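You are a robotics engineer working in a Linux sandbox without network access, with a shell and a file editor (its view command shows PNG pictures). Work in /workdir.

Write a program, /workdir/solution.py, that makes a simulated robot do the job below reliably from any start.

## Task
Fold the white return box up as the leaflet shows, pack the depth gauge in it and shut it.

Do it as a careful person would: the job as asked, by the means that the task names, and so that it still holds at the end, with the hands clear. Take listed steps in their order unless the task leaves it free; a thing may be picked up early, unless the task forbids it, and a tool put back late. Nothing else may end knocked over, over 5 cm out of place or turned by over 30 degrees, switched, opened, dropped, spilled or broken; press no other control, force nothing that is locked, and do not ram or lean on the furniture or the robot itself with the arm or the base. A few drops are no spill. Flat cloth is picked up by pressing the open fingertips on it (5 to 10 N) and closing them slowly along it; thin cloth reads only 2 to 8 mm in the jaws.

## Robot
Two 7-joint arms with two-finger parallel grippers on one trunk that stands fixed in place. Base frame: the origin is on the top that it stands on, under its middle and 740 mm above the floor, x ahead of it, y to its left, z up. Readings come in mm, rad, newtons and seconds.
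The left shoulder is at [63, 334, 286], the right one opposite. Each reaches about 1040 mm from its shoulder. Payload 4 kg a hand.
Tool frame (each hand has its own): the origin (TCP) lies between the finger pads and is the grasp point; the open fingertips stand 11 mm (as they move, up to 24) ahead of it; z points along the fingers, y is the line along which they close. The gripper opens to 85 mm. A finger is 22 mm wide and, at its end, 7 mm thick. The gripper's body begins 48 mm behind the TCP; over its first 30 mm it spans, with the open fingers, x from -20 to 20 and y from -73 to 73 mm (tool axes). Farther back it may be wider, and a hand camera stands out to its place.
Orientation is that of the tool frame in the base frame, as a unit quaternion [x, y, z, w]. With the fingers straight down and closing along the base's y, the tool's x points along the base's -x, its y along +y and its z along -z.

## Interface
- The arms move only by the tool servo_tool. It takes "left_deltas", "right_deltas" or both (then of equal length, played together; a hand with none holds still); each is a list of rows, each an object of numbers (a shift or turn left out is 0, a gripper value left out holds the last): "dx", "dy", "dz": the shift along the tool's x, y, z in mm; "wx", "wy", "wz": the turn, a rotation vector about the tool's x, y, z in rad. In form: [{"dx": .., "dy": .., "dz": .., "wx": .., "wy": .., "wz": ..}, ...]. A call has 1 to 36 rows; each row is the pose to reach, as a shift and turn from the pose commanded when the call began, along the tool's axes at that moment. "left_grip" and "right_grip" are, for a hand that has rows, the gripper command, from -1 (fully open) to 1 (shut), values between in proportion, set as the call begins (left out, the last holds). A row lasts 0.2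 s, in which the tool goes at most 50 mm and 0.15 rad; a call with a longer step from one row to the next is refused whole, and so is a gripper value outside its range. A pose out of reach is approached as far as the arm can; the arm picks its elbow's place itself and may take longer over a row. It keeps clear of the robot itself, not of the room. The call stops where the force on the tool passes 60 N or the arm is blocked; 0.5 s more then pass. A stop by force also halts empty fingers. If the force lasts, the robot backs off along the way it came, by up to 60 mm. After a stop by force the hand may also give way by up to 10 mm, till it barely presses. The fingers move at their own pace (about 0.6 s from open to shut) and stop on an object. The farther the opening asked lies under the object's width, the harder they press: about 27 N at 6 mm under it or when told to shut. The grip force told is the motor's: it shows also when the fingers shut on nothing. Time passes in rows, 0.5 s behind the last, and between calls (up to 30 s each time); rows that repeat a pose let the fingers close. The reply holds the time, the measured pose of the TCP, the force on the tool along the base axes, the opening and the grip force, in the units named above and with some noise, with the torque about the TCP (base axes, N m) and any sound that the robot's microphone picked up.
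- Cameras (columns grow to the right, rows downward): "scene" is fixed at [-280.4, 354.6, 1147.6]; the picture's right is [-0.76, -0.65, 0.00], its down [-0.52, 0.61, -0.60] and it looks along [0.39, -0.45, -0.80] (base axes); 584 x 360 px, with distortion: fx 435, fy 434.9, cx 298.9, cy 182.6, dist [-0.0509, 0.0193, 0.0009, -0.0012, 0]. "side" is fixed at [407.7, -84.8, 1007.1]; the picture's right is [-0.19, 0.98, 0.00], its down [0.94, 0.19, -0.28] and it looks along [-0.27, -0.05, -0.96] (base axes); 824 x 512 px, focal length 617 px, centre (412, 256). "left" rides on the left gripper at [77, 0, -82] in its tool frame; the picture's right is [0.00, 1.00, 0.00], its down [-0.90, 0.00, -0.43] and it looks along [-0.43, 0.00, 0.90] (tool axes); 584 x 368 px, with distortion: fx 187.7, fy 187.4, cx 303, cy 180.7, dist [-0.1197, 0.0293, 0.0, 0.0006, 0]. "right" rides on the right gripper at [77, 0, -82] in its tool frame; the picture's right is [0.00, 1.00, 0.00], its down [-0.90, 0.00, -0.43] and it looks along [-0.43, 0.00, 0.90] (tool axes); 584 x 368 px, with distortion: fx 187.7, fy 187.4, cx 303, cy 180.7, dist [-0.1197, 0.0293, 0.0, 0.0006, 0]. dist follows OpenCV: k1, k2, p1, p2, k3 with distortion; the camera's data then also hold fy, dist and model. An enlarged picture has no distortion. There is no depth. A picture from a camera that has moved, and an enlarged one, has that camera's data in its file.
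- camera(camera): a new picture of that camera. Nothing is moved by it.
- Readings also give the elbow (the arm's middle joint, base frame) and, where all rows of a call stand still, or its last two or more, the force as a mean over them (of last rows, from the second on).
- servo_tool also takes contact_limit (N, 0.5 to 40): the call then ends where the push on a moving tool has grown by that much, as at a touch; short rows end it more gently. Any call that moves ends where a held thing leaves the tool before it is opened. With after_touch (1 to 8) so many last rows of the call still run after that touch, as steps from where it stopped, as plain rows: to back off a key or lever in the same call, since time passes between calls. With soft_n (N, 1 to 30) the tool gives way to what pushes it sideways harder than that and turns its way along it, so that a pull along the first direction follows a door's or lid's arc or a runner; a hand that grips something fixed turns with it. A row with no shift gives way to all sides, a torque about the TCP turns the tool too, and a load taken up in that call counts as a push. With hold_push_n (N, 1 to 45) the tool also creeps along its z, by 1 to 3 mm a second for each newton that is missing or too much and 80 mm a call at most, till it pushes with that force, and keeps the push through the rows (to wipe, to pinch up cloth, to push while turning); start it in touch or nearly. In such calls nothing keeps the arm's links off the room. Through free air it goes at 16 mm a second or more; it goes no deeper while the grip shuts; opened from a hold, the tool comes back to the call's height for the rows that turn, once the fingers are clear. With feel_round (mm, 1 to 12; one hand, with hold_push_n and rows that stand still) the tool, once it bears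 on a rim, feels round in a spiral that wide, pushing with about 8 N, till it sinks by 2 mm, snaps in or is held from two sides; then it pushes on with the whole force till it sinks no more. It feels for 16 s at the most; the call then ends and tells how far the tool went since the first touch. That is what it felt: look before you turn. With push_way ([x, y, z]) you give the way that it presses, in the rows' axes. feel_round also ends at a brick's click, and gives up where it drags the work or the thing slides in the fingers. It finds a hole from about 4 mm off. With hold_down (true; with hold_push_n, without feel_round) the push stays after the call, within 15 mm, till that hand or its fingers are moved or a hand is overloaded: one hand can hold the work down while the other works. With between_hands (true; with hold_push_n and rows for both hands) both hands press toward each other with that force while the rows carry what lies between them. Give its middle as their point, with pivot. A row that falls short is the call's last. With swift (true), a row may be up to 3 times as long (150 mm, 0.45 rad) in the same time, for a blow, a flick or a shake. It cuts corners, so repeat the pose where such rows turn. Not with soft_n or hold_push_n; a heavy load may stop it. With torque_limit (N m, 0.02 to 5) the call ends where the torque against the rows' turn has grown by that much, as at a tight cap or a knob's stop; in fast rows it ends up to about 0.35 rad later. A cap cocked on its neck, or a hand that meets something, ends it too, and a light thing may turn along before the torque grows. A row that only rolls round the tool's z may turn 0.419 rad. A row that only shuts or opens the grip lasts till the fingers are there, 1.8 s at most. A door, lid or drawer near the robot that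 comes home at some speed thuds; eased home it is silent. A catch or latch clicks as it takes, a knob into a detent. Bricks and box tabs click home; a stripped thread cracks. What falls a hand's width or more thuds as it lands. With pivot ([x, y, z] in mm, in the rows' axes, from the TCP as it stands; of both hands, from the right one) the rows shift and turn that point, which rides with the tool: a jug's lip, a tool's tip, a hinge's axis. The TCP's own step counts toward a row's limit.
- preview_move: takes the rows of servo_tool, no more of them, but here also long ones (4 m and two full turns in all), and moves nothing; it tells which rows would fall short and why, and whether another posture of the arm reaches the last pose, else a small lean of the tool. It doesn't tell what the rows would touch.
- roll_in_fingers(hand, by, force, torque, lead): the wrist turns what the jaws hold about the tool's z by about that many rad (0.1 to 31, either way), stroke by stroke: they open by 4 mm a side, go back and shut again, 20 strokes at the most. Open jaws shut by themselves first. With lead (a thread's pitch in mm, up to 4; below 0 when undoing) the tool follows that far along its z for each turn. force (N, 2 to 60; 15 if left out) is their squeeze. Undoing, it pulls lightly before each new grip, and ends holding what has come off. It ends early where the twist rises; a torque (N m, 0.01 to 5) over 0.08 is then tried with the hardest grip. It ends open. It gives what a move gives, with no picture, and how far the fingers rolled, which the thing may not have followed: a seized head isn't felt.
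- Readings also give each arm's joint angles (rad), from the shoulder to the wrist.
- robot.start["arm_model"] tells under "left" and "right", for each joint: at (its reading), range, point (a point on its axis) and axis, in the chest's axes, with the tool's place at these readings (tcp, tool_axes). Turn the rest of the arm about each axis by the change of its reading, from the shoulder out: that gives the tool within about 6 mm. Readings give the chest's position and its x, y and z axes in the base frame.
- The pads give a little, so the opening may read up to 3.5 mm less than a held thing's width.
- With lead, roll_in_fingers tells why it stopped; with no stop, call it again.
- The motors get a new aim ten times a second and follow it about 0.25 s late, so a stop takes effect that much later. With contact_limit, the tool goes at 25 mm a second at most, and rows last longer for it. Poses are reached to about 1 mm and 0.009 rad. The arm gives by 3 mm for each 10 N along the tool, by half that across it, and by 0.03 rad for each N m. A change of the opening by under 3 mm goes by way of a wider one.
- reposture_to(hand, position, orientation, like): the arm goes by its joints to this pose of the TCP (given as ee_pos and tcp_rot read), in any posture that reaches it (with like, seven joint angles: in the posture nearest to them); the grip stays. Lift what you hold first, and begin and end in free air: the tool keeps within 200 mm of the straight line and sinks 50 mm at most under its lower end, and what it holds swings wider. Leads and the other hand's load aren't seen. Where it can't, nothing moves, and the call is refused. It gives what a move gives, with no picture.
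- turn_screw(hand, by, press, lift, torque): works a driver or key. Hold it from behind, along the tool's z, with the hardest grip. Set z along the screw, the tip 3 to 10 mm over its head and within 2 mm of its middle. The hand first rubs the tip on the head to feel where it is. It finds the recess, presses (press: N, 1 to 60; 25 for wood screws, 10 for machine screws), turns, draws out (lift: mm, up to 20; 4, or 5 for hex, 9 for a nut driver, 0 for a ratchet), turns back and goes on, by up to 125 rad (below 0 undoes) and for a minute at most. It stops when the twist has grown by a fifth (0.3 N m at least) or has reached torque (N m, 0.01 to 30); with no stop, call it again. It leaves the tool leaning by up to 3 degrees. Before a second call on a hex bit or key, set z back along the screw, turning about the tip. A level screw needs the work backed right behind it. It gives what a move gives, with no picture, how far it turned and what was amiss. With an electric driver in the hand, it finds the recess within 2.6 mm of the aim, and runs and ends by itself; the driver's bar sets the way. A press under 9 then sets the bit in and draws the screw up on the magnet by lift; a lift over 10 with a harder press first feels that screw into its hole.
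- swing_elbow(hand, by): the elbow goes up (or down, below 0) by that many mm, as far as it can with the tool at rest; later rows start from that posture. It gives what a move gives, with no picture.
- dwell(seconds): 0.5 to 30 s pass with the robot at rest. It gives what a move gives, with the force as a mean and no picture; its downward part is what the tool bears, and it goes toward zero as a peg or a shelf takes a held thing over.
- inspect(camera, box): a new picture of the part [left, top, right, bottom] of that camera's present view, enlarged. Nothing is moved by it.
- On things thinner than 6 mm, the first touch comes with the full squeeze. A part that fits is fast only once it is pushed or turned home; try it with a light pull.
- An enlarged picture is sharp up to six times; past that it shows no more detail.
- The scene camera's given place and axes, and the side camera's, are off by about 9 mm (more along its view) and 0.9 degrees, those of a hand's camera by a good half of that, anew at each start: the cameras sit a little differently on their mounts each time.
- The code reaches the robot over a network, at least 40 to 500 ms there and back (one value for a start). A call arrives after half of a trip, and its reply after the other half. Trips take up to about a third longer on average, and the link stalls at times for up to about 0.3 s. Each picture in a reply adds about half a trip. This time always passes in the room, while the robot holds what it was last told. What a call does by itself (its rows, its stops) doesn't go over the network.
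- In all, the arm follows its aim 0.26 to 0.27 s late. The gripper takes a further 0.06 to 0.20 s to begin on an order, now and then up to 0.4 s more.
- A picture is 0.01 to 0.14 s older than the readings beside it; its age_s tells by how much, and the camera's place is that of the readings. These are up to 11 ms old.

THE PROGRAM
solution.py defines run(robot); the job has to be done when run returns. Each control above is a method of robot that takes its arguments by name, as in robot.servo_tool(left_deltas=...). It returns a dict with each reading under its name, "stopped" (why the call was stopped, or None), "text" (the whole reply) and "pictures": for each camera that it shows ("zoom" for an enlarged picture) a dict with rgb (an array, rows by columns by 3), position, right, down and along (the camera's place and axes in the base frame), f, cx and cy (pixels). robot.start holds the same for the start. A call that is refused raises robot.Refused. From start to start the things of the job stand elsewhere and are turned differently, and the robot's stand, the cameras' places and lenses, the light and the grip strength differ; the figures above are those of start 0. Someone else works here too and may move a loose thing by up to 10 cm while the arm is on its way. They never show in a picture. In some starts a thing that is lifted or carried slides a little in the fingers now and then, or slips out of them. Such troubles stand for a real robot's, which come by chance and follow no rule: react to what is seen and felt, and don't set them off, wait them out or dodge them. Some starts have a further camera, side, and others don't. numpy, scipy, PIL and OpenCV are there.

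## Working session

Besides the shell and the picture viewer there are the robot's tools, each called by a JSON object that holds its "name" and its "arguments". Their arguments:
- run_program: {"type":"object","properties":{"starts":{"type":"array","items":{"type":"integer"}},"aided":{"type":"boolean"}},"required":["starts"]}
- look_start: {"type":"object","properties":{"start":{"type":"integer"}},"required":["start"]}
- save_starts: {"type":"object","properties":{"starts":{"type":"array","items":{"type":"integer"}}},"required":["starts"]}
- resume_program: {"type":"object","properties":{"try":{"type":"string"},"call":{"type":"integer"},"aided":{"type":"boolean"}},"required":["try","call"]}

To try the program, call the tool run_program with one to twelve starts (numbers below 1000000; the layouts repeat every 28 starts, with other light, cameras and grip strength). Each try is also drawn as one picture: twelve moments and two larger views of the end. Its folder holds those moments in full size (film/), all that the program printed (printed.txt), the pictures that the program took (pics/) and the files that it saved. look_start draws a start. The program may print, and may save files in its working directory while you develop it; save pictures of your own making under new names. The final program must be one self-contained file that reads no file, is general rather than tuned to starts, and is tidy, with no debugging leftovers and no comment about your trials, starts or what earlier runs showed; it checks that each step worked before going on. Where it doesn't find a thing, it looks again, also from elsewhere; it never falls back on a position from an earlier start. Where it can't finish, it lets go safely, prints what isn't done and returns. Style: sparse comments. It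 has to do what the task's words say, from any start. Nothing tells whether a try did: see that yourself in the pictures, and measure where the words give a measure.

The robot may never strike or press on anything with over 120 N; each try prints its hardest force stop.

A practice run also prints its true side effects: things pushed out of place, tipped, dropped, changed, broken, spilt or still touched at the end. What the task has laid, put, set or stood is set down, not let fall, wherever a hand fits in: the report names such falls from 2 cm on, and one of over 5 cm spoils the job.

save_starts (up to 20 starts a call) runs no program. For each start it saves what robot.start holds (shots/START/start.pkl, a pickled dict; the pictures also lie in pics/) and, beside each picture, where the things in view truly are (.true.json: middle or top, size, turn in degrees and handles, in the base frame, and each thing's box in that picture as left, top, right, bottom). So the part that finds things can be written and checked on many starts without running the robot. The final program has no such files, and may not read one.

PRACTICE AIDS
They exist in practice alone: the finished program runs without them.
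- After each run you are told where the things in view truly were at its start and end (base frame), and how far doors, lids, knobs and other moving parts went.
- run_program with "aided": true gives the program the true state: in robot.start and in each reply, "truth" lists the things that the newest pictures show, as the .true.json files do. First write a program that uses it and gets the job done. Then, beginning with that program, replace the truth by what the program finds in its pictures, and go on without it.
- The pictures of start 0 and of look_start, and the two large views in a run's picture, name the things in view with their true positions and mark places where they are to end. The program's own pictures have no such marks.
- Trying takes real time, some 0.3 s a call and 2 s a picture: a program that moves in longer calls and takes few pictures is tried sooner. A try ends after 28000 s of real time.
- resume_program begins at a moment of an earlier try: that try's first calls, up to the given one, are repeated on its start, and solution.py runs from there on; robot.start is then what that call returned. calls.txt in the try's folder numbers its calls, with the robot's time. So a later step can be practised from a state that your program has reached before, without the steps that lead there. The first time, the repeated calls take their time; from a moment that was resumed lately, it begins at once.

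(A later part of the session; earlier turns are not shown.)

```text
truly, at the end (base frame, mm): white return box middle [297.0, -7.0, 2.0], turned -9.0 degrees; depth gauge middle [297.0, -11.0, 13.0], turned -10.0 degrees; white return box inside top [297.0, -6.0, 3.0], turned -9.0 degrees; white return box lid middle [297.0, -3.0, 39.0], turned to 91.2 degrees (shut 90.0, open 0.0); white return box wall top middle [287.0, -65.0, 41.0], turned to 82.8 degrees (shut 90.0, open 0.0); white return box back wall middle [307.0, 53.0, 21.0], turned to 90.6 degrees (shut 90.0, open 0.0); white return box lid flap middle [288.0, -58.0, 22.0], turned to 89.2 degrees (shut 90.0, open 0.0); white return box inner wall middle [288.0, -61.0, 22.0], turned to 96.1 degrees (shut 90.0, open 0.0); white return box left lid wing middle [220.0, 8.0, 24.0], turned to 87.0 degrees (shut 90.0, open 0.0); white return box front wall middle [286.0, -68.0, 21.0], turned to 89.3 degrees (shut 90.0, open 0.0); white return box right lid wing middle [374.0, -18.0, 24.0], turned to 87.0 degrees (shut 90.0, open 0.0); white return box left back ear middle [247.0, 60.0, 21.0], turned to 90.0 degrees (shut 90.0, open 0.0); white return box right back ear middle [365.0, 40.0, 21.0], turned to 90.0 degrees (shut 90.0, open 0.0); white return box left side middle [216.0, 6.0, 21.0], turned to 89.1 degrees (shut 90.0, open 0.0); white return box right side middle [377.0, -21.0, 21.0], turned to 89.1 degrees (shut 90.0, open 0.0); white return box left front ear middle [230.0, -56.0, 21.0], turned to 89.5 degrees (shut 90.0, open 0.0)
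truly, parts that move: white return box inner wall turns from 90 (shut) to 0 (open) degrees: 0 at the start, 0 to 108.9 on the way, 96.1 at the end; white return box wall top turns from 90 (shut) to 0 (open) degrees: -0 at the start, -0 to 139.3 on the way, 82.8 at the end; white return box left front ear turns from 90 (shut) to 0 (open) degrees: -0 at the start, -68.3 to 152.3 on the way, 89.5 at the end; white return box front wall turns from 90 (shut) to 0 (open) degrees: -0 at the start, -0.1 to 90.8 on the way, 89.3 at the end; white return box right front ear turns from 90 (shut) to 0 (open) degrees: -0 at the start, -42.8 to 149.1 on the way, 89.5 at the end; white return box left side turns from 90 (shut) to 0 (open) degrees: 0 at the start, 0 to 158.2 on the way, 89.1 at the end; white return box right side turns from 90 (shut) to 0 (open) degrees: 0 at the start, 0 to 150.8 on the way, 89.1 at the end; white return box left back ear turns from 90 (shut) to 0 (open) degrees: 0 at the start, -68.3 to 150.9 on the way, 90 at the end
The box is folded, packed and shut.

start 3018: the program ran to its end; ended at 1433 s after 679 calls; force stops 0; side effects: none; picture: runs/094_start3018/film.png
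truly, at the start (base frame, mm): white return box middle [93.0, -181.0, 2.0], turned 158.0 degrees; depth gauge middle [150.0, 147.0, 10.0], turned -38.0 degrees; white return box inside top [93.0, -183.0, 3.0], turned 158.0 degrees; white return box left front ear middle [218.0, -142.0, 2.0], turned to -0.0 degrees (shut 90.0, open 0.0); white return box inner wall middle [140.0, -64.0, 2.0], turned to 0.0 degrees (shut 90.0, open 0.0); white return box wall top middle [132.0, -85.0, 2.0], turned to -0.0 degrees (shut 90.0, open 0.0); white return box left side middle [187.0, -219.0, 2.0], turned to 0.0 degrees (shut 90.0, open 0.0); white return box front wall middle [124.0, -106.0, 2.0], turned to -0.0 degrees (shut 90.0, open 0.0)
truly, at the end (base frame, mm): white return box middle [179.0, -85.0, 2.0], turned 9.0 degrees; depth gauge middle [181.0, -86.0, 13.0], turned 9.0 degrees; white return box inside top [179.0, -83.0, 3.0], turned 9.0 degrees; white return box lid middle [178.0, -80.0, 37.0], turned to 92.5 degrees (shut 90.0, open 0.0); white return box wall top middle [188.0, -143.0, 41.0], turned to 86.0 degrees (shut 90.0, open 0.0); white return box back wall middle [170.0, -24.0, 21.0], turned to 90.6 degrees (shut 90.0, open 0.0); white return box inner wall middle [187.0, -139.0, 22.0], turned to 92.9 degrees (shut 90.0, open 0.0); white return box lid flap middle [187.0, -136.0, 19.0], turned to 87.9 degrees (shut 90.0, open 0.0); white return box front wall middle [189.0, -146.0, 21.0], turned to 89.2 degrees (shut 90.0, open 0.0); white return box left lid wing middle [102.0, -94.0, 23.0], turned to 87.1 degrees (shut 90.0, open 0.0); white return box right lid wing middle [255.0, -70.0, 23.0], turned to 87.1 degrees (shut 90.0, open 0.0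); white return box left back ear middle [111.0, -37.0, 21.0], turned to 90.0 degrees (shut 90.0, open 0.0); white return box right back ear middle [229.0, -18.0, 21.0], turned to 90.0 degrees (shut 90.0, open 0.0); white return box left side middle [98.0, -98.0, 21.0], turned to 89.5 degrees (shut 90.0, open 0.0); white return box right side middle [260.0, -72.0, 21.0], turned to 89.6 degrees (shut 90.0, open 0.0); white return box left front ear middle [131.0, -152.0, 21.0], turned to 89.5 degrees (shut 90.0, open 0.0)
truly, parts that move: white return box left front ear turns from 90 (shut) to 0 (open) degrees: -0 at the start, -69.5 to 151.4 on the way, 89.5 at the end; white return box inner wall turns from 90 (shut) to 0 (open) degrees: 0 at the start, 0 to 109.5 on the way, 92.9 at the end; white return box wall top turns from 90 (shut) to 0 (open) degrees: -0 at the start, -0 to 137.6 on the way, 86 at the end; white return box left side turns from 90 (shut) to 0 (open) degrees: 0 at the start, -0.1 to 158.2 on the way, 89.5 at the end; white return box front wall turns from 90 (shut) to 0 (open) degrees: -0 at the start, -0.1 to 90.6 on the way, 89.2 at the end; white return box left back ear turns from 90 (shut) to 0 (open) degrees: 0 at the start, -69.4 to 151 on the way, 90 at the end; white return box left lid wing turns from 90 (shut) to 0 (open) degrees: 0 at the start, 0 to 116.3 on the way, 87.1 at the end; white return box back wall turns from 90 (shut) to 0 (open) degrees: -0 at the start, -0.2 to 90.7 on the way, 90.6 at the end
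The box is folded, packed and shut.

start 3019: the program ran to its end; ended at 1190 s after 525 calls; force stops 0; side effects: none; picture: runs/094_start3019/film.png
truly, at the start (base frame, mm): white return box middle [172.0, -115.0, 2.0], turned 113.0 degrees; depth gauge middle [68.0, 121.0, 10.0], turned 154.0 degrees; white return box inside top [171.0, -116.0, 3.0], turned 113.0 degrees; white return box inner wall middle [289.0, -66.0, 2.0], turned to 0.0 degrees (shut 90.0, open 0.0); white return box wall top middle [268.0, -75.0, 2.0], turned to -0.0 degrees (shut 90.0, open 0.0); white return box front wall middle [247.0, -84.0, 2.0], turned to -0.0 degrees (shut 90.0, open 0.0); white return box right front ear middle [209.0, 10.0, 2.0], turned to -0.0 degrees (shut 90.0, open 0.0); white return box left front ear middle [287.0, -176.0, 2.0], turned to -0.0 degrees (shut 90.0, open 0.0); white return box right side middle [133.0, -22.0, 2.0], turned to 0.0 degrees (shut 90.0, open 0.0); white return box left side middle [212.0, -208.0, 2.0], turned to 0.0 degrees (shut 90.0, open 0.0); white return box back wall middle [97.0, -147.0, 2.0], turned to -0.0 degrees (shut 90.0, open 0.0); white return box right back ear middle [59.0, -53.0, 2.0], turned to 0.0 degrees (shut 90.0, open 0.0); white return box left back ear middle [137.0, -239.0, 2.0], turned to 0.0 degrees (shut 90.0, open 0.0)
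truly, at the end (base frame, mm): white return box middle [256.0, 33.0, 2.0], turned -21.0 degrees; depth gauge middle [258.0, 31.0, 13.0], turned 158.0 degrees; white return box inside top [257.0, 35.0, 3.0], turned -21.0 degrees; white return box lid middle [258.0, 38.0, 39.0], turned to 91.2 degrees (shut 90.0, open 0.0); white return box wall top middle [235.0, -21.0, 41.0], turned to 87.1 degrees (shut 90.0, open 0.0); white return box back wall middle [278.0, 91.0, 21.0], turned to 90.6 degrees (shut 90.0, open 0.0); white return box lid flap middle [238.0, -15.0, 22.0], turned to 89.2 degrees (shut 90.0, open 0.0); white return box inner wall middle [237.0, -18.0, 22.0], turned to 91.8 degrees (shut 90.0, open 0.0); white return box front wall middle [234.0, -25.0, 21.0], turned to 89.2 degrees (shut 90.0, open 0.0); white return box right lid wing middle [330.0, 8.0, 24.0], turned to 87.0 degrees (shut 90.0, open 0.0); white return box left lid wing middle [184.0, 63.0, 24.0], turned to 87.0 degrees (shut 90.0, open 0.0); white return box right back ear middle [332.0, 67.0, 21.0], turned to 90.0 degrees (shut 90.0, open 0.0); white return box left back ear middle [221.0, 109.0, 21.0], turned to 90.0 degrees (shut 90.0, open 0.0); white return box right side middle [333.0, 4.0, 21.0], turned to 89.1 degrees (shut 90.0, open 0.0); white return box left side middle [180.0, 62.0, 21.0], turned to 89.1 degrees (shut 90.0, open 0.0); white return box right front ear middle [289.0, -42.0, 21.0], turned to 89.5 degrees (shut 90.0, open 0.0)
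truly, parts that move: white return box inner wall turns from 90 (shut) to 0 (open) degrees: 0 at the start, 0 to 107.8 on the way, 91.8 at the end; white return box wall top turns from 90 (shut) to 0 (open) degrees: -0 at the start, -0 to 142 on the way, 87.1 at the end; white return box front wall turns from 90 (shut) to 0 (open) degrees: -0 at the start, -0 to 90.8 on the way, 89.2 at the end; white return box right front ear turns from 90 (shut) to 0 (open) degrees: -0 at the start, -68.8 to 153.3 on the way, 89.5 at the end; white return box left front ear turns from 90 (shut) to 0 (open) degrees: -0 at the start, -70.9 to 151.5 on the way, 89.5 at the end; white return box right side turns from 90 (shut) to 0 (open) degrees: 0 at the start, -0.1 to 158.1 on the way, 89.1 at the end; white return box left side turns from 90 (shut) to 0 (open) degrees: 0 at the start, 0 to 158.6 on the way, 89.1 at the end; white return box back wall turns from 90 (shut) to 0 (open) degrees: -0 at the start, -0.2 to 90.7 on the way, 90.6 at the end
crease of the top: the gauge has slid in the fingers and touches the table
The box is folded, packed and shut.

start 3020: the program ran to its end; ended at 1199 s after 530 calls; force stops 0; side effects: none; picture: runs/094_start3020/film.png
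truly, at the start (base frame, mm): white return box middle [196.0, -158.0, 2.0], turned 33.0 degrees; depth gauge middle [259.0, 37.0, 10.0], turned -77.0 degrees; white return box inside top [195.0, -156.0, 3.0], turned 33.0 degrees; white return box right front ear middle [325.0, -172.0, 2.0], turned to -0.0 degrees (shut 90.0, open 0.0); white return box right side middle [281.0, -103.0, 2.0], turned to 0.0 degrees (shut 90.0, open 0.0); white return box inner wall middle [265.0, -264.0, 2.0], turned to -0.0 degrees (shut 90.0, open 0.0); white return box right back ear middle [236.0, -35.0, 2.0], turned to 0.0 degrees (shut 90.0, open 0.0); white return box wall top middle [252.0, -245.0, 2.0], turned to -0.0 degrees (shut 90.0, open 0.0)
truly, at the end (base frame, mm): white return box middle [397.0, 143.0, 2.0], turned -158.0 degrees; depth gauge middle [393.0, 143.0, 13.0], turned 22.0 degrees; white return box inside top [398.0, 141.0, 3.0], turned -158.0 degrees; white return box lid middle [399.0, 139.0, 39.0], turned to 91.1 degrees (shut 90.0, open 0.0); white return box wall top middle [375.0, 197.0, 41.0], turned to 87.7 degrees (shut 90.0, open 0.0); white return box back wall middle [420.0, 86.0, 21.0], turned to 90.6 degrees (shut 90.0, open 0.0); white return box lid flap middle [378.0, 191.0, 22.0], turned to 89.3 degrees (shut 90.0, open 0.0); white return box inner wall middle [376.0, 194.0, 22.0], turned to 91.3 degrees (shut 90.0, open 0.0); white return box left lid wing middle [470.0, 170.0, 25.0], turned to 87.0 degrees (shut 90.0, open 0.0); white return box front wall middle [374.0, 200.0, 21.0], turned to 89.2 degrees (shut 90.0, open 0.0); white return box right lid wing middle [326.0, 111.0, 25.0], turned to 87.0 degrees (shut 90.0,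 open 0.0); white return box left back ear middle [474.0, 112.0, 21.0], turned to 90.0 degrees (shut 90.0, open 0.0); white return box right back ear middle [364.0, 67.0, 21.0], turned to 90.0 degrees (shut 90.0, open 0.0); white return box left side middle [473.0, 174.0, 21.0], turned to 89.1 degrees (shut 90.0, open 0.0); white return box right side middle [321.0, 112.0, 21.0], turned to 89.1 degrees (shut 90.0, open 0.0); white return box left front ear middle [428.0, 219.0, 21.0], turned to 89.5 degrees (shut 90.0, open 0.0)
truly, parts that move: white return box right front ear turns from 90 (shut) to 0 (open) degrees: -0 at the start, -31.5 to 147.2 on the way, 89.5 at the end; white return box right side turns from 90 (shut) to 0 (open) degrees: 0 at the start, 0 to 147.8 on the way, 89.1 at the end; white return box inner wall turns from 90 (shut) to 0 (open) degrees: -0 at the start, -1.1 to 109.3 on the way, 91.3 at the end; white return box right back ear turns from 90 (shut) to 0 (open) degrees: 0 at the start, -31.4 to 145.4 on the way, 90 at the end; white return box wall top turns from 90 (shut) to 0 (open) degrees: -0 at the start, -0 to 137.4 on the way, 87.7 at the end; white return box front wall turns from 90 (shut) to 0 (open) degrees: -0 at the start, -0.1 to 90.8 on the way, 89.2 at the end; white return box left front ear turns from 90 (shut) to 0 (open) degrees: -0 at the start, -48.2 to 151.2 on the way, 89.5 at the end; white return box left side turns from 90 (shut) to 0 (open) degrees: 0 at the start, 0 to 152.3 on the way, 89.1 at the end
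left ears: the box is not where it was
left ears: the box is not where it was
The box is folded, packed and shut.

start 3021: the program ran to its end; ended at 1840 s after 715 calls; force stops 0; side effects: none; picture: runs/094_start3021/film.png
truly, at the start (base frame, mm): white return box middle [182.0, -85.0, 2.0], turned 111.0 degrees; depth gauge middle [187.0, 115.0, 10.0], turned 28.0 degrees; white return box inside top [180.0, -86.0, 3.0], turned 111.0 degrees; white return box left front ear middle [295.0, -149.0, 2.0], turned to -0.0 degrees (shut 90.0, open 0.0); white return box inner wall middle [300.0, -39.0, 2.0], turned to -0.0 degrees (shut 90.0, open 0.0); white return box left side middle [219.0, -180.0, 2.0], turned to 0.0 degrees (shut 90.0, open 0.0); white return box wall top middle [279.0, -47.0, 2.0], turned to -0.0 degrees (shut 90.0, open 0.0); white return box right front ear middle [222.0, 39.0, 2.0], turned to -0.0 degrees (shut 90.0, open 0.0); white return box front wall middle [257.0, -56.0, 2.0], turned to -0.0 degrees (shut 90.0, open 0.0); white return box left back ear middle [144.0, -209.0, 2.0], turned to 0.0 degrees (shut 90.0, open 0.0)
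truly, at the end (base frame, mm): white return box middle [236.0, 37.0, 2.0], turned -22.0 degrees; white return box inside top [237.0, 38.0, 3.0], turned -22.0 degrees; white return box lid middle [238.0, 41.0, 38.0], turned to 92.2 degrees (shut 90.0, open 0.0); white return box wall top middle [214.0, -18.0, 41.0], turned to 86.5 degrees (shut 90.0, open 0.0); white return box back wall middle [259.0, 94.0, 21.0], turned to 90.6 degrees (shut 90.0, open 0.0); white return box inner wall middle [216.0, -14.0, 22.0], turned to 92.5 degrees (shut 90.0, open 0.0); white return box lid flap middle [217.0, -11.0, 20.0], turned to 88.2 degrees (shut 90.0, open 0.0); white return box front wall middle [213.0, -21.0, 21.0], turned to 89.2 degrees (shut 90.0, open 0.0); white return box left lid wing middle [165.0, 68.0, 24.0], turned to 87.1 degrees (shut 90.0, open 0.0); white return box left back ear middle [202.0, 113.0, 21.0], turned to 90.0 degrees (shut 90.0, open 0.0); white return box left side middle [160.0, 67.0, 21.0], turned to 89.3 degrees (shut 90.0, open 0.0); white return box right side middle [312.0, 6.0, 21.0], turned to 89.5 degrees (shut 90.0, open 0.0); white return box left front ear middle [161.0, 4.0, 21.0], turned to 89.5 degrees (shut 90.0, open 0.0); white return box right front ear middle [267.0, -39.0, 21.0], turned to 89.5 degrees (shut 90.0, open 0.0)
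truly, parts that move: white return box left front ear turns from 90 (shut) to 0 (open) degrees: -0 at the start, -74.5 to 152 on the way, 89.5 at the end; white return box inner wall turns from 90 (shut) to 0 (open) degrees: -0 at the start, -0 to 110.5 on the way, 92.5 at the end; white return box left side turns from 90 (shut) to 0 (open) degrees: 0 at the start, 0 to 159.6 on the way, 89.3 at the end; white return box wall top turns from 90 (shut) to 0 (open) degrees: -0 at the start, -0 to 136.7 on the way, 86.5 at the end; white return box right front ear turns from 90 (shut) to 0 (open) degrees: -0 at the start, -69.7 to 146.9 on the way, 89.5 at the end; white return box front wall turns from 90 (shut) to 0 (open) degrees: -0 at the start, -0.1 to 90.8 on the way, 89.2 at the end; white return box left back ear turns from 90 (shut) to 0 (open) degrees: 0 at the start, -74.5 to 148.5 on the way, 90 at the end; white return box back wall turns from 90 (shut) to 0 (open) degrees: -0 at the start, -0.3 to 90.7 on the way, 90.6 at the end
right side: the gauge is not in the fingers
The box is folded, packed and shut.

start 3022: the program ran to its end; ended at 1582 s after 746 calls; force stops 0; side effects: none; picture: runs/094_start3022/film.png
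truly, at the start (base frame, mm): white return box middle [151.0, -144.0, 2.0], turned 144.0 degrees; depth gauge middle [171.0, 101.0, 10.0], turned 114.0 degrees; white return box inside top [150.0, -145.0, 3.0], turned 144.0 degrees; white return box inner wall middle [225.0, -41.0, 2.0], turned to 0.0 degrees (shut 90.0, open 0.0); white return box left front ear middle [281.0, -135.0, 2.0], turned to -0.0 degrees (shut 90.0, open 0.0); white return box wall top middle [212.0, -59.0, 2.0], turned to -0.0 degrees (shut 90.0, open 0.0); white return box front wall middle [198.0, -78.0, 2.0], turned to -0.0 degrees (shut 90.0, open 0.0); white return box left side middle [233.0, -203.0, 2.0], turned to 0.0 degrees (shut 90.0, open 0.0); white return box right front ear middle [117.0, -18.0, 2.0], turned to -0.0 degrees (shut 90.0, open 0.0); white return box left back ear middle [186.0, -268.0, 2.0], turned to 0.0 degrees (shut 90.0, open 0.0)
truly, at the end (base frame, mm): white return box middle [177.0, 84.0, 2.0], turned 170.0 degrees; depth gauge middle [180.0, 85.0, 13.0], turned -10.0 degrees; white return box inside top [176.0, 82.0, 3.0], turned 170.0 degrees; white return box lid middle [176.0, 80.0, 38.0], turned to 91.6 degrees (shut 90.0, open 0.0); white return box wall top middle [187.0, 142.0, 41.0], turned to 84.7 degrees (shut 90.0, open 0.0); white return box inner wall middle [186.0, 138.0, 22.0], turned to 94.3 degrees (shut 90.0, open 0.0); white return box lid flap middle [186.0, 135.0, 21.0], turned to 88.7 degrees (shut 90.0, open 0.0); white return box back wall middle [166.0, 24.0, 21.0], turned to 90.6 degrees (shut 90.0, open 0.0); white return box front wall middle [188.0, 145.0, 21.0], turned to 89.2 degrees (shut 90.0, open 0.0);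 white return box left lid wing middle [253.0, 68.0, 24.0], turned to 87.0 degrees (shut 90.0, open 0.0); white return box right back ear middle [108.0, 37.0, 21.0], turned to 90.0 degrees (shut 90.0, open 0.0); white return box left back ear middle [225.0, 16.0, 21.0], turned to 90.0 degrees (shut 90.0, open 0.0); white return box right side middle [96.0, 99.0, 21.0], turned to 89.2 degrees (shut 90.0, open 0.0); white return box left side middle [257.0, 70.0, 21.0], turned to 89.2 degrees (shut 90.0, open 0.0); white return box right front ear middle [130.0, 152.0, 21.0], turned to 89.5 degrees (shut 90.0, open 0.0); white return box left front ear middle [244.0, 131.0, 21.0], turned to 89.5 degrees (shut 90.0, open 0.0)
truly, parts that move: white return box inner wall turns from 90 (shut) to 0 (open) degrees: 0 at the start, 0 to 109.5 on the way, 94.3 at the end; white return box left front ear turns from 90 (shut) to 0 (open) degrees: -0 at the start, -72.2 to 148 on the way, 89.5 at the end; white return box wall top turns from 90 (shut) to 0 (open) degrees: -0 at the start, -0 to 142.1 on the way, 84.7 at the end; white return box front wall turns from 90 (shut) to 0 (open) degrees: -0 at the start, -0.1 to 90.8 on the way, 89.2 at the end; white return box left side turns from 90 (shut) to 0 (open) degrees: 0 at the start, 0 to 158.9 on the way, 89.2 at the end; white return box right front ear turns from 90 (shut) to 0 (open) degrees: -0 at the start, -69.7 to 148.9 on the way, 89.5 at the end; white return box left back ear turns from 90 (shut) to 0 (open) degrees: 0 at the start, -72.2 to 150.9 on the way, 90 at the end; white return box back wall turns from 90 (shut) to 0 (open) degrees: -0 at the start, -0.2 to 90.7 on the way, 90.6 at the end
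The box is folded, packed and shut.

start 3023: the program ran to its end; ended at 1183 s after 494 calls; force stops 0; side effects: none; picture: runs/094_start3023/film.png
truly, at the start (base frame, mm): white return box middle [241.0, -110.0, 2.0], turned 81.0 degrees; depth gauge middle [244.0, 254.0, 10.0], turned 22.0 degrees; white return box inside top [240.0, -110.0, 3.0], turned 81.0 degrees; white return box inner wall middle [366.0, -131.0, 2.0], turned to -0.0 degrees (shut 90.0, open 0.0); white return box wall top middle [344.0, -127.0, 2.0], turned to -0.0 degrees (shut 90.0, open 0.0); white return box left front ear middle [306.0, -223.0, 2.0], turned to -0.0 degrees (shut 90.0, open 0.0); white return box front wall middle [321.0, -123.0, 2.0], turned to -0.0 degrees (shut 90.0, open 0.0); white return box right front ear middle [339.0, -24.0, 2.0], turned to -0.0 degrees (shut 90.0, open 0.0); white return box left side middle [225.0, -210.0, 2.0], turned to 0.0 degrees (shut 90.0, open 0.0); white return box right side middle [257.0, -10.0, 2.0], turned to 0.0 degrees (shut 90.0, open 0.0)
truly, at the end (base frame, mm): white return box middle [256.0, 41.0, 2.0], turned -20.0 degrees; depth gauge middle [253.0, 42.0, 13.0], turned -17.0 degrees; white return box inside top [257.0, 43.0, 3.0], turned -20.0 degrees; white return box lid middle [258.0, 45.0, 39.0], turned to 91.1 degrees (shut 90.0, open 0.0); white return box wall top middle [236.0, -14.0, 41.0], turned to 83.7 degrees (shut 90.0, open 0.0); white return box lid flap middle [239.0, -7.0, 22.0], turned to 89.2 degrees (shut 90.0, open 0.0); white return box inner wall middle [238.0, -10.0, 22.0], turned to 95.2 degrees (shut 90.0, open 0.0); white return box back wall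 middle [277.0, 99.0, 21.0], turned to 90.6 degrees (shut 90.0, open 0.0); white return box front wall middle [235.0, -17.0, 21.0], turned to 89.2 degrees (shut 90.0, open 0.0); white return box right lid wing middle [330.0, 17.0, 25.0], turned to 87.0 degrees (shut 90.0, open 0.0); white return box left lid wing middle [184.0, 70.0, 25.0], turned to 87.1 degrees (shut 90.0, open 0.0); white return box right back ear middle [332.0, 76.0, 21.0], turned to 90.0 degrees (shut 90.0, open 0.0); white return box left back ear middle [220.0, 116.0, 21.0], turned to 90.0 degrees (shut 90.0, open 0.0); white return box right side middle [333.0, 13.0, 21.0], turned to 89.1 degrees (shut 90.0, open 0.0); white return box left side middle [180.0, 69.0, 21.0], turned to 89.7 degrees (shut 90.0, open 0.0); white return box right front ear middle [290.0, -33.0, 21.0], turned to 89.5 degrees (shut 90.0, open 0.0)
truly, parts that move: white return box inner wall turns from 90 (shut) to 0 (open) degrees: -0 at the start, -0 to 110.1 on the way, 95.2 at the end; white return box wall top turns from 90 (shut) to 0 (open) degrees: -0 at the start, -0 to 140.4 on the way, 83.7 at the end; white return box left front ear turns from 90 (shut) to 0 (open) degrees: -0 at the start, -71.6 to 146.1 on the way, 89.5 at the end; white return box front wall turns from 90 (shut) to 0 (open) degrees: -0 at the start, -0.1 to 90.8 on the way, 89.2 at the end; white return box right front ear turns from 90 (shut) to 0 (open) degrees: -0 at the start, -74.6 to 149.4 on the way, 89.5 at the end; white return box left side turns from 90 (shut) to 0 (open) degrees: 0 at the start, 0 to 158.8 on the way, 89.7 at the end; white return box right side turns from 90 (shut) to 0 (open) degrees: 0 at the start, 0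 to 159.6 on the way, 89.1 at the end; white return box left back ear turns from 90 (shut) to 0 (open) degrees: 0 at the start, -71.6 to 153.2 on the way, 90 at the end
The box is folded, packed and shut.
```

View /workdir/runs/094_start3021/film.png

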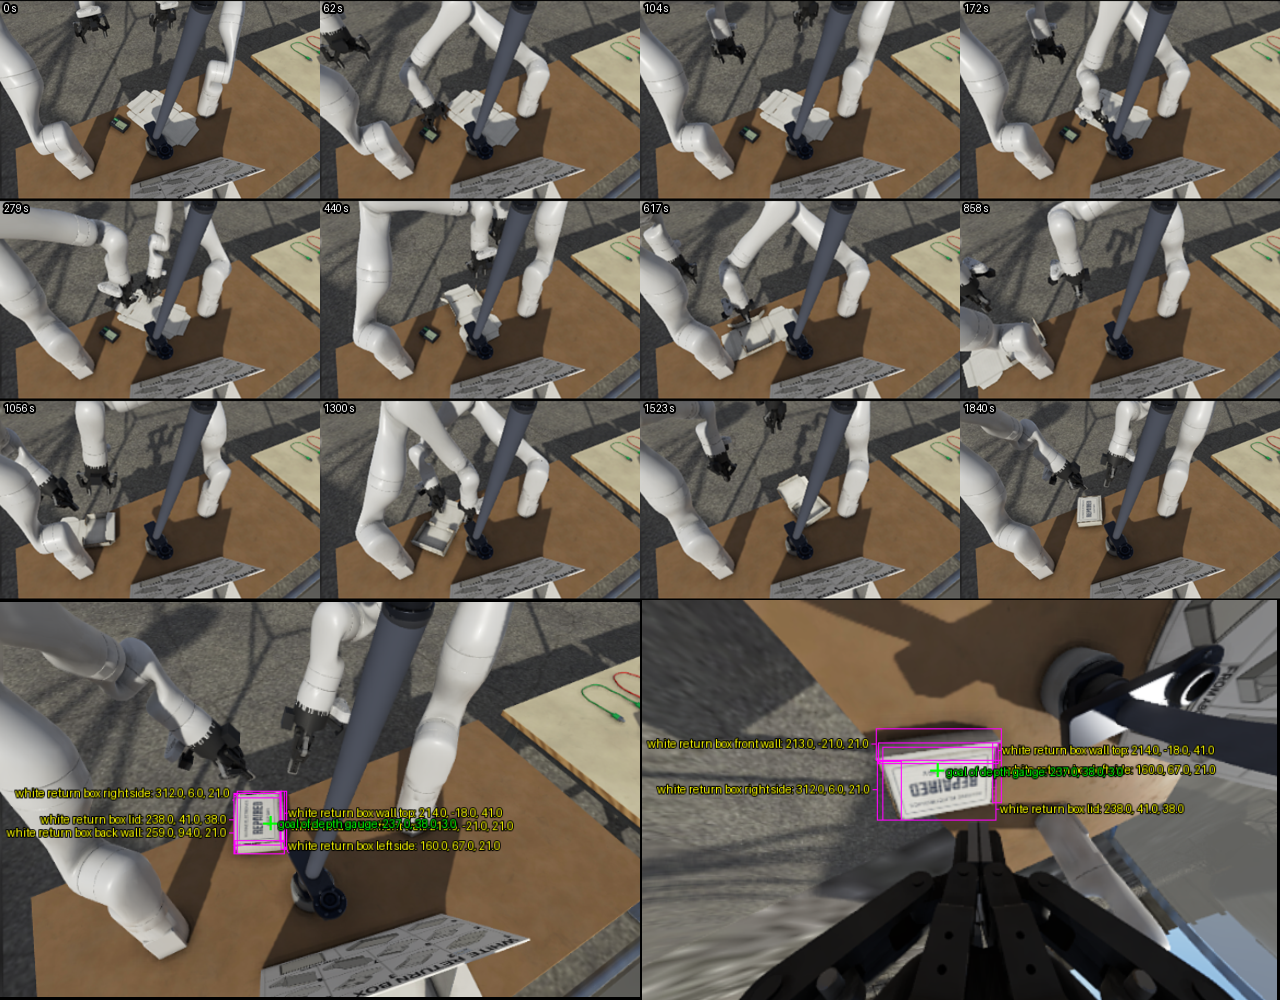

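```bash
cd /workdir && ls runs/094_start3021/film && ls runs/094_start3021/pics | grep png | tail -40 && tail -130 runs/094_start3021/calls.txt | cut -c1-110 | grep -n camera
```

```text
00_0s.png
01_62s.png
02_104s.png
03_172s.png
04_279s.png
05_440s.png
06_617s.png
07_858s.png
08_1056s.png
09_1300s.png
10_1523s.png
11_1840s.png
642_left.png
643_right.png
650_left.png
651_right.png
656_left.png
657_right.png
664_left.png
665_right.png
669_left.png
670_right.png
678_left.png
679_right.png
681_left.png
682_right.png
689_left.png
690_right.png
695_right.png
697_right.png
704_left.png
705_right.png
708_left.png
709_right.png
715_left.png
716_right.png
719_left.png
720_right.png
727_left.png
728_right.png
730_left.png
731_right.png
736_left.png
737_right.png
755_left.png
756_right.png
759_left.png
760_right.png
766_left.png
767_right.png
777_left.png
778_right.png
5:590 1539.7 s camera
6:591 1540.3 s camera
11:596 1549.0 s camera
12:597 1549.7 s camera
19:604 1573.0 s camera
20:605 1573.7 s camera
24:609 1594.7 s camera
25:610 1595.4 s camera
32:617 1611.1 s camera
33:618 1611.7 s camera
35:620 1617.5 s camera
36:621 1618.1 s camera
43:628 1635.5 s camera
44:629 1636.3 s camera
49:634 1651.2 s camera
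51:636 1653.8 s camera
58:643 1667.6 s camera
59:644 1668.2 s camera
62:647 1680.4 s camera
63:648 1681.1 s camera
68:653 1691.9 s camera
69:654 1692.5 s camera
72:657 1708.3 s camera
73:658 1709.0 s camera
80:665 1726.9 s camera
81:666 1727.5 s camera
83:668 1734.0 s camera
84:669 1734.6 s camera
89:674 1743.1 s camera
90:675 1743.8 s camera
107:692 1786.3 s camera
108:693 1787.0 s camera
111:696 1799.2 s camera
112:697 1799.9 s camera
118:703 1811.0 s camera
119:704 1811.8 s camera
129:714 1838.8 s camera
130:715 1839.5 s camera
```

```bash
cd /workdir && python3 - <<'E'
from PIL import Image, ImageDraw
n=['697_right','704_left','705_right','730_left','731_right','736_left','737_right','755_left','778_right']
W=Image.new('RGB',(584*3,368*3))
for i,k in enumerate(n):
    im=Image.open(f'runs/094_start3021/pics/{k}.png').convert('RGB').resize((584,368)); ImageDraw.Draw(im).text((5,5),k,fill='red')
    W.paste(im,(584*(i%3),368*(i//3)))
W.save('check_3021.png')
E
cmp solution.py runs/094_start3021/solution.py && echo same
```

```text
same
```

View /workdir/check_3021.png

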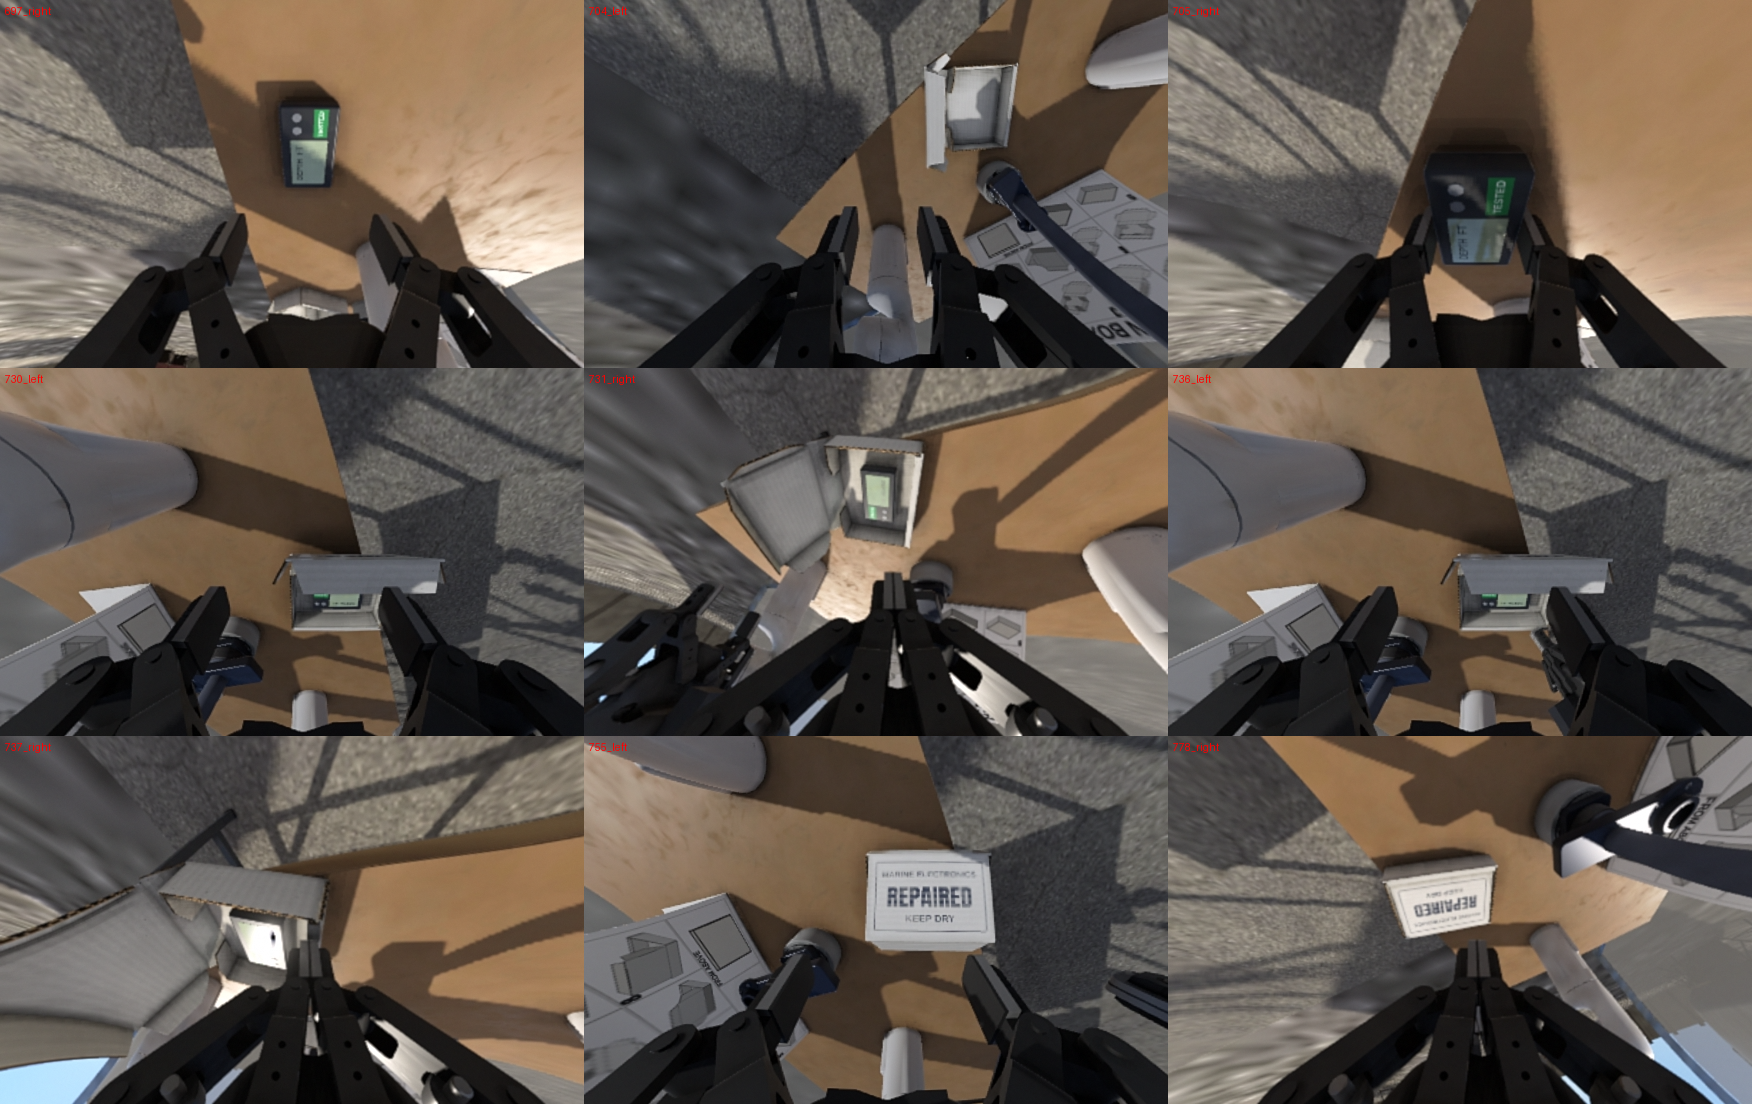

